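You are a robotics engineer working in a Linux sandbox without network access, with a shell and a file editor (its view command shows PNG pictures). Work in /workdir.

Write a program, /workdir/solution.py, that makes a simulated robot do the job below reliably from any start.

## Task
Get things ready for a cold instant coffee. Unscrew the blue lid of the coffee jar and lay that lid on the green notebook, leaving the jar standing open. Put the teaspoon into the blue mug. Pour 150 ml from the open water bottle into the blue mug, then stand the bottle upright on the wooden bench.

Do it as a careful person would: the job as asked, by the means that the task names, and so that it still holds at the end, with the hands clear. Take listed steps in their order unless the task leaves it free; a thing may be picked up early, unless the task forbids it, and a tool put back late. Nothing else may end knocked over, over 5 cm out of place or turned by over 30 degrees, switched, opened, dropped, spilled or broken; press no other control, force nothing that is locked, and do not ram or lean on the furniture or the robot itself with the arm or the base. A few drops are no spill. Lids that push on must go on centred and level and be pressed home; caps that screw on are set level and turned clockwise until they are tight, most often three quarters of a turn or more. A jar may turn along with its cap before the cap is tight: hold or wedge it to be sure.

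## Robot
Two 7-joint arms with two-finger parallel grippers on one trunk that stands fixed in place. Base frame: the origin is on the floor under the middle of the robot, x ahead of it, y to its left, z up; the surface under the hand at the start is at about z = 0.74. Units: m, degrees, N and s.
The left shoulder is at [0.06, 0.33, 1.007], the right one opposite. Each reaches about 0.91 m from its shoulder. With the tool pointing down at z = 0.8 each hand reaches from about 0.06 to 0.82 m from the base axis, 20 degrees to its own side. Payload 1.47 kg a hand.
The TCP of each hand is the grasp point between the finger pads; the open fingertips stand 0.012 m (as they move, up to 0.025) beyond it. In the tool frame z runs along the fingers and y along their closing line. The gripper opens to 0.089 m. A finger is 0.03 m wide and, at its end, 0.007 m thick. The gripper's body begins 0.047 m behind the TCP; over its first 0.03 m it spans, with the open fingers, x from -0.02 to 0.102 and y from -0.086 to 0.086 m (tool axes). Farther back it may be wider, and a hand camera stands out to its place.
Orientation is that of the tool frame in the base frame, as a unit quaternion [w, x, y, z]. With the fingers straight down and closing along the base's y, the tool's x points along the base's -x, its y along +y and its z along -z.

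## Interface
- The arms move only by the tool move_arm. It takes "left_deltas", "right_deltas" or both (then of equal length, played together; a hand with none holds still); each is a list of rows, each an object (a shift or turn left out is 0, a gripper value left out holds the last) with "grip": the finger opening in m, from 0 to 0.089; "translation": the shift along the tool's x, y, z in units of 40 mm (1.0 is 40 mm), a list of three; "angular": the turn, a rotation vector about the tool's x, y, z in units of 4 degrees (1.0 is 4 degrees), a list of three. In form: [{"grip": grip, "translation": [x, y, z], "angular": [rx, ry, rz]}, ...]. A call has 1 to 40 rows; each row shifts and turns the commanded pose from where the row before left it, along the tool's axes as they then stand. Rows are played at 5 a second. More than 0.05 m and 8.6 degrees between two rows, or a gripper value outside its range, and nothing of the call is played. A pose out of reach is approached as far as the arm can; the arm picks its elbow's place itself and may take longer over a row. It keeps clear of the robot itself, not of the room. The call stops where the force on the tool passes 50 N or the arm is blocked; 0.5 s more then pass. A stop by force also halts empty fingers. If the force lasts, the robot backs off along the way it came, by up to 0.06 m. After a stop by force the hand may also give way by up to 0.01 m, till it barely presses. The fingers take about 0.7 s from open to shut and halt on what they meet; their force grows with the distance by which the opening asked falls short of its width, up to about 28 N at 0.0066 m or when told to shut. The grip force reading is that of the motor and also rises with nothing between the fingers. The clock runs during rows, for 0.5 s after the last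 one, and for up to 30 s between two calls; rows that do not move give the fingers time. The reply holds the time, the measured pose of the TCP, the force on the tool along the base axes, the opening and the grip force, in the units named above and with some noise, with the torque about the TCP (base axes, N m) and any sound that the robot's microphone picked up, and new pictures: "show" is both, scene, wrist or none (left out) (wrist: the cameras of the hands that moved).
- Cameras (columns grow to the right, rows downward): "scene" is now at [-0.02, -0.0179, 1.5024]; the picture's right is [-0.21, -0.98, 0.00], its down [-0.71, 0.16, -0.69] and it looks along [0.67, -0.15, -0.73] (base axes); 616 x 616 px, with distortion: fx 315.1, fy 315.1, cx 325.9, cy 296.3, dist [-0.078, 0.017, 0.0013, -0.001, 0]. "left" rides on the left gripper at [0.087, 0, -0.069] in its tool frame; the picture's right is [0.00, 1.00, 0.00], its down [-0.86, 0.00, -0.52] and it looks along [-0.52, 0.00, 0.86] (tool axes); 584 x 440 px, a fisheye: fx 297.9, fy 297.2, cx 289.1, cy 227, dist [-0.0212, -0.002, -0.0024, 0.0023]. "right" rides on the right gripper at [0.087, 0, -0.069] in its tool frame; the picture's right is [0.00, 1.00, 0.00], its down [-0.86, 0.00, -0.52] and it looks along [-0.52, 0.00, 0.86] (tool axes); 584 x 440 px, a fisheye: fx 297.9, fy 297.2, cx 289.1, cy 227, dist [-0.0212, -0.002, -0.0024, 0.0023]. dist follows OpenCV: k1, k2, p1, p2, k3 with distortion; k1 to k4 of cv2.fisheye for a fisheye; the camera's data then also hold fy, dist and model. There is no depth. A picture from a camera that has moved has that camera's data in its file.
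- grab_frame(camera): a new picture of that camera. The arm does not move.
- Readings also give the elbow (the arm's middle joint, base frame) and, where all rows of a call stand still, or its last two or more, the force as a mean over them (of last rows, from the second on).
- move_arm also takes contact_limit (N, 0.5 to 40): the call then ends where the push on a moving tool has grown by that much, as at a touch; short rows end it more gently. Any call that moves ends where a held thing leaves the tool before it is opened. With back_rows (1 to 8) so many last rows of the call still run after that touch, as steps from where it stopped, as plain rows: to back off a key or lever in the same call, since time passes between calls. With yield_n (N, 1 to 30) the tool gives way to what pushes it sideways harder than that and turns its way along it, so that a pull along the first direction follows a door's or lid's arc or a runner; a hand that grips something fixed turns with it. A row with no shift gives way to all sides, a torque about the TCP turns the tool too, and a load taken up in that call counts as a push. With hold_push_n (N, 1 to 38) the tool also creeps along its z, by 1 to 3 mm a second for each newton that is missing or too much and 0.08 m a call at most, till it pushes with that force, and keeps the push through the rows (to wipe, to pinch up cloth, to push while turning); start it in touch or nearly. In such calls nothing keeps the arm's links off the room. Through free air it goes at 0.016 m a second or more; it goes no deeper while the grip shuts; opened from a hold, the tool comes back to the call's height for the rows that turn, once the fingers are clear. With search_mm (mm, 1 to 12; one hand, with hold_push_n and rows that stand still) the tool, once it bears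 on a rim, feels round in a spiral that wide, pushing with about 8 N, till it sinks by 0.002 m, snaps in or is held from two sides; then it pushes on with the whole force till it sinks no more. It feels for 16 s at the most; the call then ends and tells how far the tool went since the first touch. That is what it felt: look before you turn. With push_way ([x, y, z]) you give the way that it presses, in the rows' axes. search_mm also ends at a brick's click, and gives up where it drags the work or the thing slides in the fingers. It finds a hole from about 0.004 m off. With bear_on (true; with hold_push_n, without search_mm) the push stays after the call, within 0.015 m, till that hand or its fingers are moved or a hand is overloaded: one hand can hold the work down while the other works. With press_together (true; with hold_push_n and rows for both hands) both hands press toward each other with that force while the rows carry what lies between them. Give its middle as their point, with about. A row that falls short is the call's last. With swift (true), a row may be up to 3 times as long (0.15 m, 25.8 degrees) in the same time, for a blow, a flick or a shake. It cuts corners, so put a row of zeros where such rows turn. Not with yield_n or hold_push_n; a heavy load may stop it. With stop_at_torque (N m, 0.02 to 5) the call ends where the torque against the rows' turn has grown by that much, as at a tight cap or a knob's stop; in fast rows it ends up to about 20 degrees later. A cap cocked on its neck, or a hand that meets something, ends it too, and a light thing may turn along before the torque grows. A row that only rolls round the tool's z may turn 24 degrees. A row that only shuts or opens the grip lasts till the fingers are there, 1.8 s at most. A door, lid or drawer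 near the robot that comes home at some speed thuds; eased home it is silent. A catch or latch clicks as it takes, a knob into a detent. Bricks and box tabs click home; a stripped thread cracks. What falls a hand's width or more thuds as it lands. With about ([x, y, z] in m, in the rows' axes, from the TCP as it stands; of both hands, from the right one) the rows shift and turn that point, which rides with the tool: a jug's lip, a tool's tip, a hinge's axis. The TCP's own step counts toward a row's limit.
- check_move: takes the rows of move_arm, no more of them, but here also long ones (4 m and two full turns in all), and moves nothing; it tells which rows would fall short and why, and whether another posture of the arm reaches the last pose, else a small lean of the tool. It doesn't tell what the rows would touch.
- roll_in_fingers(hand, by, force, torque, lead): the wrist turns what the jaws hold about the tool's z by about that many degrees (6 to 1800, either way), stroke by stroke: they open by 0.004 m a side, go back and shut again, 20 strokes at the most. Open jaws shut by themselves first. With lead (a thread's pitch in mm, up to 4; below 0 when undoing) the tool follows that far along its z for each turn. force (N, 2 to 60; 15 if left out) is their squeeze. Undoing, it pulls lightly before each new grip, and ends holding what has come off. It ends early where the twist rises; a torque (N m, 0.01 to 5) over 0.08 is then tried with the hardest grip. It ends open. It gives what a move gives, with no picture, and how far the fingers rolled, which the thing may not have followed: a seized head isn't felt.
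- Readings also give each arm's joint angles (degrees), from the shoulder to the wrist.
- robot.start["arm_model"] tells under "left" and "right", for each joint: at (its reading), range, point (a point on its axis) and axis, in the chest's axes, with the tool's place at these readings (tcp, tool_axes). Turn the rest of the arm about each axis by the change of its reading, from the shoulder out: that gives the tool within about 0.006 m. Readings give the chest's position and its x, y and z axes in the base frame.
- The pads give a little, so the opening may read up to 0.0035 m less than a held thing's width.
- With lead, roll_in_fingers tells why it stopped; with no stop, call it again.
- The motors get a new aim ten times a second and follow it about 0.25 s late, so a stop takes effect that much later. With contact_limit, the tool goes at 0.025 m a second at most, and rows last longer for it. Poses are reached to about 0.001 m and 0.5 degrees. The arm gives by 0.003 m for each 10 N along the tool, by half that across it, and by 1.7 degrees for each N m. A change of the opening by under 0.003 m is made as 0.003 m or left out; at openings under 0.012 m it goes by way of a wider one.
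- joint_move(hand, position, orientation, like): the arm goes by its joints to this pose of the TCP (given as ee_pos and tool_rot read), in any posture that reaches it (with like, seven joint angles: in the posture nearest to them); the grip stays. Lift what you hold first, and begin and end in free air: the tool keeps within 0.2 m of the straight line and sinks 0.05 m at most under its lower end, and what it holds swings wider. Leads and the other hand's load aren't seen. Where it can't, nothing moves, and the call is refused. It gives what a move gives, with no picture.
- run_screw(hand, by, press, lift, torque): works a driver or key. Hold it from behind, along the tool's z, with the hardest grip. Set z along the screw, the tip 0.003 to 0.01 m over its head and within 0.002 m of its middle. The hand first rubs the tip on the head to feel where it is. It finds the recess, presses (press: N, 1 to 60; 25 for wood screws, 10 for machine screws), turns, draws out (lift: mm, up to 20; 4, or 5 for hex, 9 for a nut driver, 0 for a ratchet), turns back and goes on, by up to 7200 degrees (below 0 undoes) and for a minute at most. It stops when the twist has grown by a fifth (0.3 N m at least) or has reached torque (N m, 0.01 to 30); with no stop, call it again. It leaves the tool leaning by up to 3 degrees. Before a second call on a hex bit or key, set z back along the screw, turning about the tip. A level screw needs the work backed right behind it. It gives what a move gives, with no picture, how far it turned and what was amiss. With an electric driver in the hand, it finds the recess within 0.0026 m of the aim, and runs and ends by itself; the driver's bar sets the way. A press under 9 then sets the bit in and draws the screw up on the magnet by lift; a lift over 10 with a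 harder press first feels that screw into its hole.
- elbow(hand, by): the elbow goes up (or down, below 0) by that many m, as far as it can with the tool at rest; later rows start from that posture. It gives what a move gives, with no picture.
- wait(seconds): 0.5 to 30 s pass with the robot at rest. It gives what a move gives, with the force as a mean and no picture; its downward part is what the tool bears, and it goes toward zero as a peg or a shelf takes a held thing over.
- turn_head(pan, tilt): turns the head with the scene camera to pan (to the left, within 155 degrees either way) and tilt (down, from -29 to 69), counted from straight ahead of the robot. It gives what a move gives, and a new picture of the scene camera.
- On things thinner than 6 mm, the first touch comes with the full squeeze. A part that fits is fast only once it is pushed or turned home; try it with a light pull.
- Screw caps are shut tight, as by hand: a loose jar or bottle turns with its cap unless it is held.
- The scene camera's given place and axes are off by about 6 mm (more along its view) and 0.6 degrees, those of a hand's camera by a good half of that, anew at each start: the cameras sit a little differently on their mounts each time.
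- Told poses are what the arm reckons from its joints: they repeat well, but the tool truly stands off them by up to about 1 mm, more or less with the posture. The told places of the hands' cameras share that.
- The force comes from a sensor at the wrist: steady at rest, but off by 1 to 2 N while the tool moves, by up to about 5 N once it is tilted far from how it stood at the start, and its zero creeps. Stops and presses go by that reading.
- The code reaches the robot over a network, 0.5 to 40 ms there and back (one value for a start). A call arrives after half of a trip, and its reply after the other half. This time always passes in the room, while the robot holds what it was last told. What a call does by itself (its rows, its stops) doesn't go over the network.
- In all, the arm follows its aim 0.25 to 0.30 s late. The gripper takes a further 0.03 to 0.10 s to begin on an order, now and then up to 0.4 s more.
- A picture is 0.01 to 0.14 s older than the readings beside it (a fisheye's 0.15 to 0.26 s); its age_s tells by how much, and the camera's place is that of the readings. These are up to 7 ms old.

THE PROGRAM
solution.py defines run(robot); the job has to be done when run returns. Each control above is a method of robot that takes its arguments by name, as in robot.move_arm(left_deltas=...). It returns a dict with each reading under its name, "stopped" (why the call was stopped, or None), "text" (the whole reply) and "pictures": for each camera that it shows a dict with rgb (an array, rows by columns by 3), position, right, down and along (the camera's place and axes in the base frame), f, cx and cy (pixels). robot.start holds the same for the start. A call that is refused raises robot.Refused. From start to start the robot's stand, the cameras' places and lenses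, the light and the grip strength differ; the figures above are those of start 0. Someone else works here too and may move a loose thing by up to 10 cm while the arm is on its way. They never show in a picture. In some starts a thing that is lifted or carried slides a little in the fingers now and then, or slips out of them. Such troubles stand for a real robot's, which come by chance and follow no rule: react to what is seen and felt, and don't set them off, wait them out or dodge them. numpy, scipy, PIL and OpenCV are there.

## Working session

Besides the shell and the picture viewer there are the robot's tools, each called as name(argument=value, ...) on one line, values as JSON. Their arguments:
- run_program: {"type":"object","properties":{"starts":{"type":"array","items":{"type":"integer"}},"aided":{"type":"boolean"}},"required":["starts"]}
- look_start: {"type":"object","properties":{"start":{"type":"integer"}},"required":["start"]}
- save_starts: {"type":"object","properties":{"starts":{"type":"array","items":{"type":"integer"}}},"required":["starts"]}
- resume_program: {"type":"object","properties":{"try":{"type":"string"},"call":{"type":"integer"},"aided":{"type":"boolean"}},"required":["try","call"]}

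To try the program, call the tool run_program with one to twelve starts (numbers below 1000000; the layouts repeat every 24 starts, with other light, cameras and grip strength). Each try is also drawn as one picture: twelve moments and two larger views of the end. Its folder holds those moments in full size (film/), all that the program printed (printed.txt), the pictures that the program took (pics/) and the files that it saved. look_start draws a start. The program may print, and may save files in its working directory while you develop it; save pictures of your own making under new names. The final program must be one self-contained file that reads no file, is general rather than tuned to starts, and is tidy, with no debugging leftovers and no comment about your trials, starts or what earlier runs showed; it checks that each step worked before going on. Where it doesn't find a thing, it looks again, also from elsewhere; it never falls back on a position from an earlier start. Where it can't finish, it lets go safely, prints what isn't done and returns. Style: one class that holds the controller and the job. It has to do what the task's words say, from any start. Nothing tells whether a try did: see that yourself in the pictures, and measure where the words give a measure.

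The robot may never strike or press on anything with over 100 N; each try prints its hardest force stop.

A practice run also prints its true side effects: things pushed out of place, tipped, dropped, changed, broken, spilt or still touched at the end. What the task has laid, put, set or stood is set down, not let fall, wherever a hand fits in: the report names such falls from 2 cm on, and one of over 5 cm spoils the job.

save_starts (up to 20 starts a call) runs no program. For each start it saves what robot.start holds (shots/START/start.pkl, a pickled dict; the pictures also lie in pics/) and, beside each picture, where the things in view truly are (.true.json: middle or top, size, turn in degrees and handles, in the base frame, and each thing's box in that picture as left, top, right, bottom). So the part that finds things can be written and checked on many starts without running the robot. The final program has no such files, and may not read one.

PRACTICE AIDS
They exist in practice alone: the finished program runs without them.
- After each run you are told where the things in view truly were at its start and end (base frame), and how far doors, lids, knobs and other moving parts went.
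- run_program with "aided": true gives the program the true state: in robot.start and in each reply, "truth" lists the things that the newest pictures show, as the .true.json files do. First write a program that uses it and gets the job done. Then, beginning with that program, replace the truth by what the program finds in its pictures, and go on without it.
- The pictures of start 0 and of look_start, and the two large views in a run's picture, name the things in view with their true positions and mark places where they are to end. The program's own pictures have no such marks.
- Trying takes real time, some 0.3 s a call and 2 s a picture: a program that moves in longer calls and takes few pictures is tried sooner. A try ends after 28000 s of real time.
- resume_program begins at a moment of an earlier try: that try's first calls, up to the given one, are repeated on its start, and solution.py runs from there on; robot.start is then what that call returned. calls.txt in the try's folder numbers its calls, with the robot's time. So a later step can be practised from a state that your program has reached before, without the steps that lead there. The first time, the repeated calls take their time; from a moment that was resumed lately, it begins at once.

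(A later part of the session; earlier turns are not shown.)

```bash
cd /workdir; ls; ls runs | tail -15; wc -l src/*.py solution.py
```

```text
base.py
cal.pkl
cal1.py
cal2.py
cam.py
col.py
devtail.py
e1.py
e2.py
e3.py
e4.py
e5.py
e6.py
e7.py
ed.py
fin.sh
k1.py
k10.py
k11.py
k12.py
k13.py
k2.py
k20.py
k21.py
k22.py
k23.py
k24.py
k25.py
k26.py
k27.py
k3.py
k4.py
k5.pkl
k5.py
k6.py
k7.py
k8.py
k9.py
mk.sh
mont.py
mugs.py
off.py
pics
pv.py
runs
shots
sm.sh
solution.py
solution_029.py
solution_036.py
sp.pkl
src
src_024
src_027
src_029
start0
t1.py
t10.py
t2.py
t3.py
t4.py
t5.py
t6.py
t7.py
t8.py
t9.py
tab.py
v
vv.py
w1.py
w2.py
w3.py
w4.py
w5.py
w6.py
w7.py
w8.py
w9.py
x0.py
x1.py
x10.py
x2.py
x3.py
x4.py
x5.py
x6.py
x7.py
x8.py
x9.py
033_start63
034_start120028
035_start120028
036_start120028
036_start14410
036_start14419
036_start21612
036_start21614
036_start28816
036_start36020
036_start43223
036_start7204
036_start7213
036_start7215
036_start7217
   203 src/a_head.py
   193 src/b_find.py
    80 src/c_water.py
   122 src/m_core.py
   217 src/n_plan.py
    75 src/p_jar.py
    65 src/q_spoon.py
   114 src/r_pour.py
    67 src/s_job.py
  1140 solution.py
  2276 total
```

```bash
cd /workdir; cat src/n_plan.py src/q_spoon.py src/s_job.py
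```

```text
    # ------------------------------------------------------------ planned moves

    def shape(self, name):
        """Upright cylinders that enclose a thing; the mug has its handle and perhaps the spoon's."""
        parts = []
        if name == "mug":
            parts += [(self.mug_handle, out, 0.009, 0.826) for out in (0.048, 0.058, 0.069)]
            if self.spoon_lean is not None:
                parts += [(self.mug_handle + self.spoon_lean, out, 0.012, 0.875) for out in (0.04, 0.055)]
        return SHAPES[name] + [(*(out * heading(azimuth)[:2]), radius, top) for azimuth, out, radius, top in parts]

    def outline(self, hand, poses, loaded=True):
        parts = np.vstack(hand_parts(self.gap(hand)) + self.load_parts(hand) * loaded)
        return np.vstack([parts @ tool.T + place for place, tool in poses])

    def clearance(self, hand, path, without=()):
        """Least distance of a hand and its load on a path from the bench, the things and the other hand."""
        points = self.outline(hand, [path[0], *between(path, 0.015, 6)], "load" not in without)
        other = cKDTree(self.outline(OTHER[hand], [self.pose(OTHER[hand])]))
        gaps = [other.query(points, distance_upper_bound=0.05)[0].min() - 0.01]
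        points = points[points[:, 2] < 1.0]
        if "bench" not in without:
            gaps.append(points[:, 2].min(initial=1) - BENCH)
        beside = cKDTree(self.clutter).query(points[:, :2], distance_upper_bound=0.05)[0] - 0.005
        gaps.append(max(np.maximum(beside, points[:, 2] - 0.776).min(initial=1), 0.001))
        for name in self.places.keys() - without:
            for x, y, radius, top in self.shape(name):
                beside = np.linalg.norm(points[:, :2] - self.places[name][:2] - [x, y], axis=1) - radius
                gaps.append(np.maximum(beside, points[:, 2] - top).min(initial=1))
        return min(gaps)

    def roomiest(self, hand, paths, enough, without=()):
        """The paths that touch nothing: those with enough room in their order, then the tighter ones."""
        tight = []
        for path in paths:
            room = self.clearance(hand, path, without)
            if room >= enough:
                yield path
            elif room > 0:
                tight.append((round(room, 3), path))
        yield from (path for _, path in sorted(tight, key=lambda pair: -pair[0]))

    def reaches(self, hand, path):
        rows = rows_along([self.pose(hand), *path], 0.2, 30)
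        return "fall short" not in self.robot.check_move(**{hand + "_deltas": rows[:40]})["text"]

    def routes(self, hand, goal):
        """Ways to a pose: straight, over the top or by way of home; a load rather goes round a thing than over it."""
        here = self.pose(hand)
        yield [here, goal]
        if hand in self.load:
            middle = (here[0] + goal[0])[:2] / 2
            hub = min((self.places[name] for name in ("jar", "mug")), key=lambda place: np.linalg.norm(place - middle))
            first, last, z = bearing(here[0][:2] - hub), bearing(goal[0][:2] - hub), max(here[0][2], goal[0][2])
            for radius, turns in itertools.product((0.1, 0.14, 0.17), (-360, 360)):
                arc = np.linspace(first, first + (last - first) % turns, 7)[1:-1]
                yield [here, raised(here, z), *((at(hub, z) + radius * heading(a), goal[1]) for a in arc), goal]
        for z in (1.02, 1.1):
            yield [here, raised(here, z), raised(goal, z), goal]
        if hand not in self.load:
            yield [here, raised(here, 1.05), home(hand), raised(goal, 1.05), goal]

    def travel(self, hand, route):
        """Follows a route: briskly above the things, slowly and feeling for contact among them."""
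        poses = list(between([self.pose(hand), *route], 0.03, 6))
        for low, leg in itertools.groupby(poses, lambda pose: self.outline(hand, [pose])[:, 2].min() < ABOVE_ALL):
            if self.move(hand, *leg, step=0.031, angle=6.5, **({"contact_limit": 12} if low else {})):
                self.move(hand, shifted(self.pose(hand), 0.02 * UP), contact_limit=12)
                raise RuntimeError(f"the {hand} arm has met something")

    def make_room(self, hand):
        """Edges a hand away from what it stands too close to."""
        here = self.pose(hand)
        ways = [-here[1][:, 2], UP, *map(heading, range(0, 360, 45))]
        rooms = [sum(self.clearance(hand, [shifted(here, by * way)]) for by in (0.01, 0.025, 0.05)) for way in ways]
        self.move(hand, shifted(here, 0.05 * ways[np.argmax(rooms)]), contact_limit=8)

    def enter(self, hand, paths, without=()):
        """Takes a hand to the start of the best of these paths that the arm can follow; gives that path."""
        if self.clearance(hand, [self.pose(hand)]) <= 0:
            self.make_room(hand)
        for remedy in (None, self.raise_elbow, self.unwind):
            if remedy:
                remedy(hand)
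            for path in self.roomiest(hand, paths, 0.009, without):
                enough = min(0.022, *(self.clearance(hand, [pose]) for pose in (self.pose(hand), path[0]))) - 0.002
                for route in itertools.islice(self.roomiest(hand, self.routes(hand, path[0]), max(enough, 0.001)), 4):
                    if self.reaches(hand, route[1:] + path[1:]):
                        self.travel(hand, route[1:])
                        return path
        raise RuntimeError(f"the {hand} hand has no clear way", *(self.places.keys() & without))

    def raise_elbow(self, hand):
        self.state = self.robot.elbow(hand=hand, by=0.3)

    def unwind(self, hand):
        """Takes an empty hand up and then home by the joints, into the arm's usual posture."""
        if hand in self.load:
            return
        here, (place, tool) = self.pose(hand), home(hand)
        lifts = [[here, raised(shifted(here, by * heading(azimuth)), place[2] - 0.02)]
                 for by, azimuth in ((0, 0), (0.08, 0), (0.08, 90 * SIDE[hand]), (0.08, 180))]
        for lift in self.roomiest(hand, lifts, 0.009):
            if self.reaches(hand, lift[1:]):
                self.travel(hand, lift[1:])
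                x, y, z, w = Rotation.from_matrix(tool).as_quat().tolist()
                with suppress(self.robot.Refused):
                    self.state = self.robot.joint_move(hand=hand, position=place.tolist(), orientation=[w, x, y, z],
                                                       like=USUAL_POSTURE)
                return

    def park(self, hand):
        self.enter(hand, [[home(hand)]])
        self.raise_elbow(hand)
        if np.abs(np.subtract(self.state[hand + "_joint angles"], USUAL_POSTURE)).max() > 90:
            self.unwind(hand)

    def lower(self, hand, by, force):
        """Lowers a hand gently until it or its load touches; tells whether it did."""
        return self.move(hand, shifted(self.pose(hand), -by * UP), step=0.0015, contact_limit=force)

    def release(self, hand, by):
        """Opens the fingers a little and draws them back."""
        self.grip(hand, min(self.load.pop(hand).gap + by, OPEN))
        self.move(hand, backed(self.pose(hand), 0.1), contact_limit=8)

    # ------------------------------------------------------------ finding and approaching

    def watch(self, hand, place, swing=0):
        """Takes a hand to where its camera has a good view of a place."""
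        self.enter(hand, [[lookout(at(place, 0.82), SIDE[hand] * (swing + change - 90), 55, distance)]
                          for distance in (0.35, 0.42) for change in (0, -20, 20, -40, 40)])

    def cues(self, name):
        return partial(lid_cues, top=self.lid_top) if name == "lid" else CUES[name]

    def recognise(self, name, views, middle, reach):
        """Notes where the pictures show a thing; tells whether they show it clearly."""
        if name == "lid":
            self.lid_top = max((BENCH + LID_HEIGHT, NOTEBOOK_TOP + LID_HEIGHT, JAR_TOP + 0.004),
                               key=lambda top: locate(partial(lid_cues, top=top), views, middle, reach)[1])
        for hands in (HANDS, ["left"], ["right"]):
            chosen = [view for view in views if view.hand in hands]
            place, mark = locate(self.cues(name), chosen, middle, reach) if chosen else (None, 0)
            if mark > (0.52 if len(chosen) == len(views) else 0.56):
                self.places[name] = place
                if name == "mug":
                    self.mug_handle = handle_azimuth(chosen, place)
                return True
        return False

    def find(self, name, guess=MIDDLE):
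        """Looks for a thing about where it was, then from other sides, and at last all over the bench."""
        place = self.places.get(name, guess)
        for spot, swings, reach in ((place, (-25, 25), 0.15), (place, (-55, 0, 45), 0.25),
                                    *((half, (-40, 30), 0.4) for half in BENCH_HALVES)):
            try:
                if self.search(name, spot, swings, reach):
                    return
            except RuntimeError as setback:
                # Only a setback that has befallen a thing ends the search; a lookout out of reach does not.
                if setback.args[1:]:
                    raise
        raise RuntimeError(f"the {name} is not to be seen")

    def search(self, name, spot, swings, reach):
        """Looks about a spot with the free hands from several sides; tells whether the thing is there."""
        hands, views = [hand for hand in HANDS if hand not in self.load], []
        for swing in swings:
            for hand in hands:
                self.watch(hand, spot, swing)
            views += self.look(*hands)
        for hand in hands:
            self.park(hand)
        return (self.recognise(name, views, spot, reach)
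                or name == "spoon" and self.check_spoon(locate(spoon_cues, views, spot, reach)[0]))

    def check_spoon(self, place):
        """Takes a close look from two sides at what may be the spoon; in a shadow it is faint from afar."""
        hand, views = "left" if place[1] > -0.05 else "right", []
        for azimuths in ((-80, -60, -100), (-130, -150, -110)):
            self.enter(hand, [[lookout(at(place, BENCH), SIDE[hand] * azimuth, 72, distance)]
                              for distance in (0.25, 0.32) for azimuth in azimuths])
            views += self.look(hand)
            place = locate(spoon_cues, views, place, 0.1)[0]
        self.park(hand)
        return self.recognise("spoon", views, place, 0.02)

    def stays(self, name, views):
        """Whether the pictures still show a thing where it is thought to be."""
        place = self.places[name]
        mark = best_place(self.cues(name), views, place[None])[1]
        found, best = locate(self.cues(name), views, place, 0.045)
        play = 0.015 if name in ("notebook", "spoon") else 0.009
        return mark > max(best - 0.08, 0.42) or best > 0.42 and np.linalg.norm((found - place)[:2]) < play

    def confirm(self, name, *hands):
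        if not self.stays(name, self.look(*hands)):
            raise RuntimeError(f"the {name} is not where it was", name)

    def approach(self, hand, name, path, step, watchers):
        """Follows a path toward a thing in short steps, looking after each; backs off if it has moved."""
        done = []
        for pose in [path[0], *between(path, step, 30)]:
            if done and self.move(hand, pose, contact_limit=8) or not self.stays(name, self.look(*watchers)):
                self.move(hand, *done[::-1], path[0], contact_limit=8)
                raise RuntimeError(f"the {name} is not where it was", name)
            done.append(pose)

    def grasp(self, hand, name, width, clear):
        """Shuts the fingers on a thing of that width; else opens them and goes back to the clear pose."""
        gap = self.gap(hand)
        if abs(self.grip(hand, 0) - width) > 0.005:
            self.grip(hand, gap)
            self.move(hand, clear, contact_limit=8)
            raise RuntimeError(f"the {name} is not in the fingers", name)

    # ------------------------------------------------------------ the spoon

    def holding_spoon(self, hand, tip, azimuth, pitch):
        """Tool pose that has the spoon's tip at a point, the spoon pointing toward azimuth and down by pitch."""
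        own_tip, own_axes = self.load[hand].frame
        tool = aim(azimuth, pitch) @ own_axes.T
        return tip - tool @ own_tip, tool

    def pick_spoon(self):
        """Pinches the spoon's handle with the hand on its side and raises it until it hangs upright."""
        spoon = self.places["spoon"]
        hand = "left" if heading(spoon[2])[1] < 0 else "right"
        self.grip(hand, 0.034)
        tools = [aim(spoon[2], pitch) for pitch in (45, 55, 65)]
        pinches = [(at(spoon, BENCH + 0.008) - tool @ [-0.015, 0, fingertip(0.034)], tool) for tool in tools]
        path = self.enter(hand, [[shifted(pinch, 0.11 * UP), pinch] for pinch in pinches], {"spoon", "bench"})
        self.approach(hand, "spoon", path, 0.04, [hand])
        self.lower(hand, 0.014, 3)
        self.move(hand, shifted(self.pose(hand), 0.001 * UP))
        self.grasp(hand, "spoon", 0.008, path[0])
        place, tool = self.pose(hand)
        tip, axes = (at(spoon, 0.752) + SPOON_TIP * heading(spoon[2]) - place) @ tool, tool.T @ aim(spoon[2], -1)
        bowl = box((-0.008, 0.002), (-0.015, 0.015), (-0.045, 0))
        handle = box((-0.008, 0.002), (-0.005, 0.005), (-0.14, -0.045))
        self.take(hand, "spoon", [tip + part @ axes.T for part in (bowl, handle)], frame=(tip, axes))
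        self.move(hand, shifted((place, tool), 0.008 * UP))
        paths = []
        for back, azimuth in itertools.product((0, 0.05), (-150, 180, -120, 150, spoon[2])):
            swing = (azimuth - spoon[2] + 180) % 360 - 180
            paths.append([self.pose(hand)])
            for part in (0.25, 0.5, 0.75, 1):
                way, pitch = spoon[2] + part * swing, 88 * part
                pivot = at(spoon, 0.76) - part * back * heading(spoon[2])
                tip = pivot + SPOON_TIP * np.cos(np.radians(pitch)) * heading(way)
                paths[-1].append(self.holding_spoon(hand, tip, way, pitch))
        self.move(hand, *self.enter(hand, paths, {"bench"})[1:], step=0.008, angle=5)
        return hand

    def put_spoon(self):
        """Lowers the spoon into the mug, leans it toward the far rim and lets it go."""
        hand = next(iter(self.load), None) or self.pick_spoon()
        mug = self.places["mug"]
        self.watch(OTHER[hand], mug, 10)
        steps = ((0, 0.875, 88), (0, 0.8, 88), (0.018, 0.775, 66))
        paths = {azimuth: [self.holding_spoon(hand, at(mug, z) + out * heading(azimuth), azimuth, pitch)
                           for out, z, pitch in steps] for azimuth in (-160, 180, -140, 160, -120)}
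        path = self.enter(hand, list(paths.values()), {"load", "mug"})
        self.approach(hand, "mug", path[:2], 0.026, HANDS)
        if not self.move(hand, path[2], step=0.004, angle=3, contact_limit=3):
            self.lower(hand, 0.04, 2)
        lean = next(azimuth for azimuth in paths if paths[azimuth] is path) + 180
        self.release(hand, 0.012)
        self.spoon_lean = lean - self.mug_handle
        self.park(hand)
        if not self.stays("mug", self.look(OTHER[hand])):
            self.find("mug")
        for swing in (10, -25, 40):
            self.watch(OTHER[hand], self.places["mug"], swing)
            lean, mark = stem_azimuth(*self.look(OTHER[hand]), self.places["mug"], self.mug_handle + self.spoon_lean)
            if mark > 0.42:
                self.spoon_lean = lean - self.mug_handle
                return
        self.spoon_lean, self.places["spoon"] = None, np.append(mug, 0)
        raise RuntimeError("the spoon is not in the mug", "spoon")

    # ------------------------------------------------------------ the job

    def survey(self):
        views, guesses = self.calibrate(), {}
        for name, cues in CUES.items():
            chosen = [view for view in views if view.hand == "left" or name != "spoon"]
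            if not self.recognise(name, chosen, MIDDLE, 0.7):
                guesses[name] = locate(cues, chosen, MIDDLE, 0.7)[0]
        for hand in HANDS:
            self.park(hand)
        for name, guess in guesses.items():
            self.find(name, guess)
        cells = clutter(views)
        self.clutter = cells[cKDTree([place[:2] for place in self.places.values()]).query(cells)[0] > 0.1]

    def review(self):
        """Takes the free hands out of the way and makes sure of the tall things that they could knock."""
        for hand in HANDS:
            if hand not in self.load:
                self.park(hand)
        if not self.load:
            views = self.look(*HANDS)
            for name in ("mug", "bottle"):
                if name in self.places and not self.stays(name, views):
                    self.find(name)

    def attempt(self, step):
        """Does a step; after a setback, looks anew for the thing that it names and takes the step up again."""
        lost = []
        for left in reversed(range(TRIES)):
            try:
                while lost:
                    self.find(lost[-1])
                    lost.pop()
                if self.places:
                    self.review()
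                return step()
            except RuntimeError as setback:
                if not left:
                    raise
                reason, *names = setback.args
                print(f"Trying again: {reason}.")
                lost += names

    def let_go(self):
        for hand in HANDS:
            try:
                if hand in self.load:
                    self.put_back(hand)
                self.park(hand)
            except (RuntimeError, self.robot.Refused) as setback:
                print(f"The {hand} hand stays where it is: {setback.args[0]}.")

    def run(self):
        steps = {"finding the things": self.survey, "laying the jar's lid on the notebook": self.open_jar,
                 "putting the spoon into the mug": self.put_spoon, "pouring the water": self.pour_water,
                 "standing the bottle on the bench": self.stand_bottle, "a last look at the lid": self.open_jar}
        for done, step in enumerate(steps.values()):
            try:
                self.attempt(step)
            except (RuntimeError, self.robot.Refused) as setback:
                print(f"Giving up: {setback.args[0]}. Not done: {', '.join(list(steps)[done:])}.")
                break
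        else:
            print(f"Done; the mug holds about {self.poured:.0f} ml.")
        self.let_go()
```

```bash
cd /workdir; ls runs/036_start7217 runs/036_start7217/film; ls runs/036_start7217/pics | wc -l; cat runs/036_start7217/printed.txt; head -c 1500 runs/036_start7217/calls.txt; echo; cat runs/036_start28816/printed.txt
```

```text
runs/036_start7217:
calls.txt
film
film.png
pics
printed.txt
solution.py

runs/036_start7217/film:
00_0s.png
01_46s.png
02_72s.png
03_162s.png
04_209s.png
05_312s.png
06_392s.png
07_547s.png
08_685s.png
09_943s.png
10_1103s.png
11_1277s.png
318
Trying again: the spoon has slipped out of the fingers.
Trying again: the left hand has no clear way.
Trying again: the left hand has no clear way.
Trying again: the left hand has no clear way.
Trying again: the left hand has no clear way.
Trying again: the left hand has no clear way.
Trying again: the left hand has no clear way.
Giving up: the left hand has no clear way. Not done: putting the spoon into the mug, pouring the water, standing the bottle on the bench, a last look at the lid.
1 1.8 s move_arm
2 2.8 s move_arm
3 6.8 s move_arm
4 7.8 s move_arm
5 10.0 s move_arm
6 11.0 s move_arm
7 23.8 s check_move
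8 28.0 s move_arm
9 29.7 s elbow
10 29.7 s check_move
11 33.9 s move_arm
12 35.1 s elbow
13 35.3 s check_move
14 36.1 s move_arm
15 37.0 s elbow
16 37.0 s check_move
17 37.8 s move_arm
18 39.0 s elbow
19 40.0 s move_arm
20 40.2 s check_move
21 43.3 s move_arm
22 44.3 s move_arm
23 44.4 s check_move
24 46.3 s move_arm
25 54.4 s move_arm
26 55.4 s move_arm
27 57.2 s move_arm
28 58.2 s move_arm
29 59.9 s move_arm
30 60.9 s move_arm
31 62.6 s move_arm
32 63.6 s move_arm
33 65.4 s move_arm
34 66.4 s move_arm
35 68.0 s move_arm
36 69.0 s move_arm
37 71.7 s move_arm
38 74.5 s move_arm
39 76.2 s move_arm
40 109.2 s roll_in_fingers
41 110.0 s move_arm
42 112.4 s move_arm
43 113.4 s move_arm
44 118.4 s move_arm
45 118.4 s check_move
46 126.0 s move_arm
47 128.0 s move_arm
48 128.9 s elbow
49 128.9 s check_move
50 142.1 s move_arm
51 143.1 s move_arm
52 145.3 s move_arm
53 146.3 s move_arm
54 148.5 s move_arm
55 149.5 s move_arm
56 151.8 s move_arm
57 152.8 s move_arm
58 155.1 s move_arm
59 156.1 s move_arm
60 162.4 s move_arm
61 163.4 s move_arm
62 168.0 s move_arm
63 168.0 s check_move
64 176.6 s move_arm
65 177.6 s move_arm
66 178.6 s move_arm
67 179.0 s check_move
68 179.8 s move_arm
69 180.7 s elbow
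70 180.7 s check_move
71 185.1 s move_arm
72 186.6 s elbow
73 186.7 s check_move
74 187.4 s move_arm
75 191.9 s joint_move
76 192.9 s move_arm
77 194.6 s move_arm

Trying again: the spoon is not where it was.
Done; the mug holds about 148 ml.
```

```bash
cd /workdir; cat src/a_head.py src/m_core.py
```

```text
"""Cold instant coffee: open the jar, put the spoon into the mug and pour 150 ml of water."""
import itertools
from contextlib import suppress
from functools import partial
from types import SimpleNamespace

import cv2
import numpy as np
from scipy.optimize import least_squares
from scipy.spatial import cKDTree
from scipy.spatial.transform import Rotation

HANDS = ("left", "right")
OTHER = {"left": "right", "right": "left"}
SIDE = {"left": 1, "right": -1}
BENCH = 0.74
OPEN = 0.089
TRIES = 8
ABOVE_ALL = 0.965
USUAL_POSTURE = [25, -32, -9, 127, -5, 84, -162]
MIDDLE = np.array([0.5, 0.0, 0.0])
BENCH_HALVES = np.array([[0.42, 0.18, 0.0], [0.42, -0.18, 0.0]])
UP = np.array([0.0, 0.0, 1.0])
CAMERA = np.array([0.087, 0.0, -0.069])
WOOD = np.array([180.0, 124.0, 52.0])
# Layers of a picture: log of blue/red, log of green/red, log of brightness, strength of edges.
TINT, GREEN, LIGHT, EDGE = range(4)


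# ---------------------------------------------------------------- geometry

def turn(axis, degrees):
    return Rotation.from_euler(axis, degrees, degrees=True).as_matrix()


def aim(azimuth, pitch):
    """Tool axes with the fingers toward azimuth, pitched down, the camera on top."""
    return turn("z", azimuth) @ turn("y", pitch) @ np.array([[0, 0, 1], [0, -1, 0], [1, 0, 0]])


def heading(azimuth):
    return turn("z", azimuth)[:, 0]


def bearing(way):
    return np.degrees(np.arctan2(way[1], way[0]))


def at(place, z):
    return np.array([place[0], place[1], z])


def shifted(pose, by):
    return pose[0] + by, pose[1]


def raised(pose, z):
    return at(pose[0], max(pose[0][2], z)), pose[1]


def backed(pose, by):
    return shifted(pose, -by * pose[1][:, 2])


def home(hand):
    return np.array([0.37, 0.26 * SIDE[hand], 1.08]), aim(180, 90)


def lookout(point, azimuth, depression, distance):
    """Tool pose whose camera sees a point from that far, looking toward azimuth and down."""
    tool = aim(azimuth, depression - 25)
    return point - distance * aim(azimuth, depression)[:, 2] - tool @ CAMERA, tool


def ramp(value, low, high):
    return np.clip((value - low) / (high - low), 0, 1)


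def grid(xs, ys):
    return np.stack(np.meshgrid(xs, ys, indexing="ij"), -1)


def lifted(xy, z):
    return np.concatenate([xy, np.broadcast_to(z, xy.shape[:-1])[..., None]], -1)


def between(poses, step, angle):
    """The poses of a path of straight legs, at most step and angle apart, without its first."""
    for (p0, r0), (p1, r1) in zip(poses, poses[1:]):
        swing = Rotation.from_matrix(r0.T @ r1).as_rotvec()
        count = int(max(np.linalg.norm(p1 - p0) / step, np.degrees(np.linalg.norm(swing)) / angle)) + 1
        for part in np.arange(1, count + 1) / count:
            yield p0 + part * (p1 - p0), r0 @ Rotation.from_rotvec(part * swing).as_matrix()


def rows_along(poses, step, angle):
    path = [poses[0], *between(poses, step, angle)]
    return [{"translation": (r0.T @ (p1 - p0) / 0.04).tolist(),
             "angular": (Rotation.from_matrix(r0.T @ r1).as_rotvec(degrees=True) / 4).tolist()}
            for (p0, r0), (p1, r1) in zip(path, path[1:])]


def box(*spans):
    """Points on the faces of a box."""
    ticks = [np.linspace(low, high, int(abs(high - low) / 0.016) + 2) for low, high in spans]
    points = np.array(list(itertools.product(*ticks)))
    return points[np.isclose(points[:, :, None], np.array(spans)).any((1, 2))]


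def fingertip(gap):
    """How far the fingertips stand beyond the TCP."""
    return 0.025 - 0.013 * (gap / OPEN) ** 3


def tube(radii, heights):
    """Points on rings about the z axis."""
    angles = np.radians(np.arange(0, 360, 20))
    return np.array([[r * np.cos(a), r * np.sin(a), z] for r, z in np.broadcast(radii, heights) for a in angles])


def hand_parts(gap):
    """Convex parts of a hand as points in its tool frame; its own camera sees the first seven."""
    tip, half = fingertip(gap), gap / 2
    jaw = [box((-0.015, 0.015), (half, half + 0.008), (tip - 0.045, tip)),
           box((-0.018, 0.018), (half, half + 0.016), (tip - 0.06, tip - 0.04)),
           box((-0.02, 0.02), (half, max(half + 0.042, 0.055)), (-0.08, tip - 0.062))]
    return jaw + [part * [1, -1, 1] for part in jaw] + [
        box((-0.03, 0.03), (-0.052, 0.052), (-0.075, -0.055)),
        box((0.04, 0.105), (-0.016, 0.016), (-0.11, -0.058)),
        tube(0.053, np.linspace(-0.15, -0.075, 6)),
        tube(0.048, np.linspace(-0.3, -0.15, 9))]


# ---------------------------------------------------------------- pictures

def project(view, points):
    """Pixels of base-frame points in a fisheye picture."""
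    local = (points - view.place) @ view.axes.T
    across = np.hypot(local[..., 0], local[..., 1]) + 1e-9
    angle = np.arctan2(across, local[..., 2])
    bent = angle * np.polyval([*view.lens[::-1], 1], np.minimum(angle, 1.5) ** 2)
    return (local[..., :2] * (bent / across)[..., None] * view.focal + view.centre).astype(np.float32)


def sample(view, points, image=None):
    """Layers of a picture at a 2-D array of points; NaN where they are not seen."""
    return cv2.remap(view.layers if image is None else image, project(view, points), None,
                     cv2.INTER_LINEAR, borderValue=(np.nan,) * 4)


def landmarks(view):
    """Features of the bench top: their places, descriptors and rays in the camera's axes."""
    corner = np.array([0.2, -0.5])
    points = lifted(corner + 0.001 * grid(np.arange(650), np.arange(1050)), BENCH + 0.005)
    light = sample(view, points)[..., LIGHT]
    rays = points - view.place
    usable = np.isfinite(light) & (-rays[..., 2] > 0.55 * np.linalg.norm(rays, axis=-1))
    usable = cv2.erode(usable.astype(np.uint8), np.ones((15, 15)))
    image = np.clip(np.exp(0.6 * np.nan_to_num(light)) * 9, 0, 255).astype(np.uint8)
    keys, marks = cv2.SIFT_create(contrastThreshold=0.015).detectAndCompute(image, usable)
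    small = [i for i, key in enumerate(keys) if key.size < 14]
    places = lifted(corner + 0.001 * np.array([keys[i].pt[::-1] for i in small]), BENCH + 0.005)
    rays = (places - view.place) @ view.axes.T
    return places, marks[small], rays / np.linalg.norm(rays, axis=1, keepdims=True)


def mount_errors(views):
    """Shift and turn of each hand's camera on its mount that make the rays of matched features meet."""
    found = [landmarks(view) for view in views]
    pairs = []
    for i, j in itertools.combinations(range(len(views)), 2):
        near = np.linalg.norm(found[i][0][:, None] - found[j][0], axis=-1) < 0.025
        for match in cv2.BFMatcher().knnMatch(found[i][1], found[j][1], 2, near.astype(np.uint8)):
            if len(match) == 2 and match[0].distance < min(0.7 * match[1].distance, 200):
                pairs.append((i, j, found[i][2][match[0].queryIdx], found[j][2][match[0].trainIdx]))
    first, second, first_rays, second_rays = map(np.array, zip(*pairs))
    owner = [HANDS.index(view.hand) for view in views]
    told_places = np.array([view.place for view in views])
    told_axes = np.array([view.axes for view in views])
    spread = np.array([0.003] * 3 + [0.006] * 3)

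    def misses(x):
        x = x.reshape(-1, 6) * spread
        error = x[owner] + 0.2 * x[2:]
        places = told_places + np.einsum("ni,nij->nj", error[:, :3], told_axes)
        axes = Rotation.from_rotvec(error[:, 3:]).as_matrix() @ told_axes
        normal = np.cross(np.einsum("ni,nij->nj", first_rays, axes[first]),
                          np.einsum("ni,nij->nj", second_rays, axes[second]))
        return 1000 * ((places[first] - places[second]) * normal).sum(1) / np.linalg.norm(normal, axis=1)

    x = np.zeros(6 * (2 + len(views)))
    for scale in (4, 2, 1, 0.6, 0.6):
        weight = 0.7 / np.hypot(1, misses(x) / scale)
        x = least_squares(lambda y: np.concatenate([weight * misses(y), y]), x, max_nfev=3).x
    return dict(zip(HANDS, x[:12].reshape(2, 6) * spread))


def white_balance(views):
    """Gains that give the lit bench its known colour in one camera's pictures."""
    points = lifted(grid(np.arange(0.23, 0.7, 0.01), np.arange(-0.35, 0.45, 0.01)), BENCH)
    pixels = np.concatenate([sample(view, points, view.rgb).reshape(-1, 3) for view in views])
    pixels = pixels[pixels.max(1) < 250]
    return WOOD / np.median(pixels[pixels[:, 1] > np.median(pixels[:, 1])], 0)


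class ColdCoffee:
    """The controller and the job. A setback is a RuntimeError with its reason and the things to look for anew."""

    def __init__(self, robot):
        self.robot = robot
        self.state = robot.start
        self.mount = {hand: np.zeros(6) for hand in HANDS}
        self.gains = {hand: np.ones(3) for hand in HANDS}
        self.load = {}
        self.places = {}
        self.bottle_home = None
        self.clutter = np.empty((0, 2))
        self.lid_top = JAR_TOP
        self.lid_laid = False
        self.mug_handle = None
        self.spoon_lean = None
        self.pour_azimuth = None
        self.tilt = 0
        self.steepest = None
        self.poured = 0

    # ------------------------------------------------------------ readings

    def pose(self, hand, state=None):
        state = state or self.state
        w, x, y, z = state[hand + "_tool_rot"]
        return np.array(state[hand + "_ee_pos"], float), Rotation.from_quat([x, y, z, w]).as_matrix()

    def gap(self, hand):
        return self.state[hand + "_finger_gap"]

    def load_parts(self, hand):
        return self.load[hand].parts if hand in self.load else []

    def view(self, hand, state, blanked=HANDS):
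        """A hand camera's picture with its corrected pose; the hands and their loads are blanked out."""
        picture = state["pictures"][hand]
        axes = Rotation.from_matrix([picture[name] for name in ("right", "down", "along")]).as_matrix()
        view = SimpleNamespace(
            hand=hand, lens=picture["dist"][:4],
            place=picture["position"] + self.mount[hand][:3] @ axes,
            axes=Rotation.from_rotvec(self.mount[hand][3:]).as_matrix() @ axes,
            focal=np.array([picture["f"], picture["fy"]]), centre=np.array([picture["cx"], picture["cy"]]),
            rgb=(picture["rgb"] * self.gains[hand]).astype(np.float32))
        height, width = view.rgb.shape[:2]
        hidden = np.ones((height, width), np.uint8)
        cv2.circle(hidden, (width // 2, height // 2), int(1.03 * picture["f"]), 0, -1)
        for owner in blanked:
            place, tool = self.pose(owner, state)
            parts = hand_parts(state[owner + "_finger_gap"])
            for part in (parts[:7] if owner == hand else parts) + self.load_parts(owner):
                points = part @ tool.T + place
                points = points[(points - view.place) @ view.axes[2] > 0.005]
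                if len(points):
                    cv2.fillConvexPoly(hidden, cv2.convexHull(project(view, points).astype(np.int32)), 1)
        view.rgb[cv2.dilate(hidden, np.ones((7, 7))) > 0] = np.nan
        red, green, blue = cv2.split(np.log(cv2.GaussianBlur(view.rgb, (5, 5), 0.8) + 3))
        light = (red + 2 * green + blue) / 4
        edge = np.hypot(cv2.Sobel(light, -1, 1, 0), cv2.Sobel(light, -1, 0, 1)) / 8
        edge = cv2.GaussianBlur(ramp(edge, 0.02, 0.08), (3, 3), 0)
        view.layers = cv2.merge([blue - red, green - red, light, edge])
        return view

    # ------------------------------------------------------------ plain moves

    def play(self, rows, **options):
        """Plays lists of rows, one for each hand named; tells whether the arm was stopped."""
        count = max(map(len, rows.values()))
        for first in range(0, count, 40):
            deltas = {hand + "_deltas": (own + [{}] * (count - len(own)))[first:first + 40]
                      for hand, own in rows.items()}
            self.state = self.robot.move_arm(**deltas, **options)
            stopped = self.state["stopped"] or ""
            for hand, load in self.load.items():
                if self.gap(hand) < load.gap - 0.005 or "left the tool" in stopped and hand in rows:
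                    self.lose(hand)
            if stopped:
                return True
        return False

    def take(self, hand, name, parts, **notes):
        """Notes that a hand now holds a thing, whose convex parts are given in the tool frame."""
        self.load[hand] = SimpleNamespace(name=name, parts=parts, gap=self.gap(hand), rest=self.pose(hand),
                                          place=self.places.pop(name), **notes)

    def lose(self, hand):
        """Takes the hand away from where a thing has slipped out of it."""
        load = self.load.pop(hand)
        self.places[load.name] = np.concatenate([self.pose(hand)[0][:2], load.place[2:]])
        self.grip(hand, min(load.gap + 0.026, OPEN))
        self.move(hand, backed(self.pose(hand), 0.1), contact_limit=8)
        raise RuntimeError(f"the {load.name} has slipped out of the fingers", load.name)

    def move(self, hand, *poses, step=0.03, angle=6, **options):
        return self.play({hand: rows_along([self.pose(hand), *poses], step, angle)}, **options)

    def grip(self, hand, gap):
        self.play({hand: [{"grip": gap}]})
        return self.gap(hand)

    def snapshot(self, *hands):
        self.play({hand: [{}, {}] for hand in hands}, show="wrist")
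        return self.state

    def look(self, *hands):
        state = self.snapshot(*hands)
        return [self.view(hand, state) for hand in hands]

    def calibrate(self):
        """Looks over the bench with both hands and works out each camera's mount error and colour cast."""
        shots = [self.state]
        for y, z, azimuth, pitch in ((0.2, 1.03, 150, 75), (0.22, 1.02, 55, 58), (0.23, 1.01, 90, 35)):
            self.play({hand: rows_along([self.pose(hand), (np.array([0.43, side * y, z]),
                                                           aim(-side * azimuth, pitch))], 0.03, 6)
                       for hand, side in SIDE.items()})
            shots.append(self.snapshot(*HANDS))
        views = [self.view(hand, shot) for shot in shots for hand in HANDS]
        self.gains = {hand: white_balance([view for view in views if view.hand == hand]) for hand in HANDS}
        self.mount = mount_errors(views)
        return [self.view(hand, shot) for shot in shots for hand in HANDS]
```

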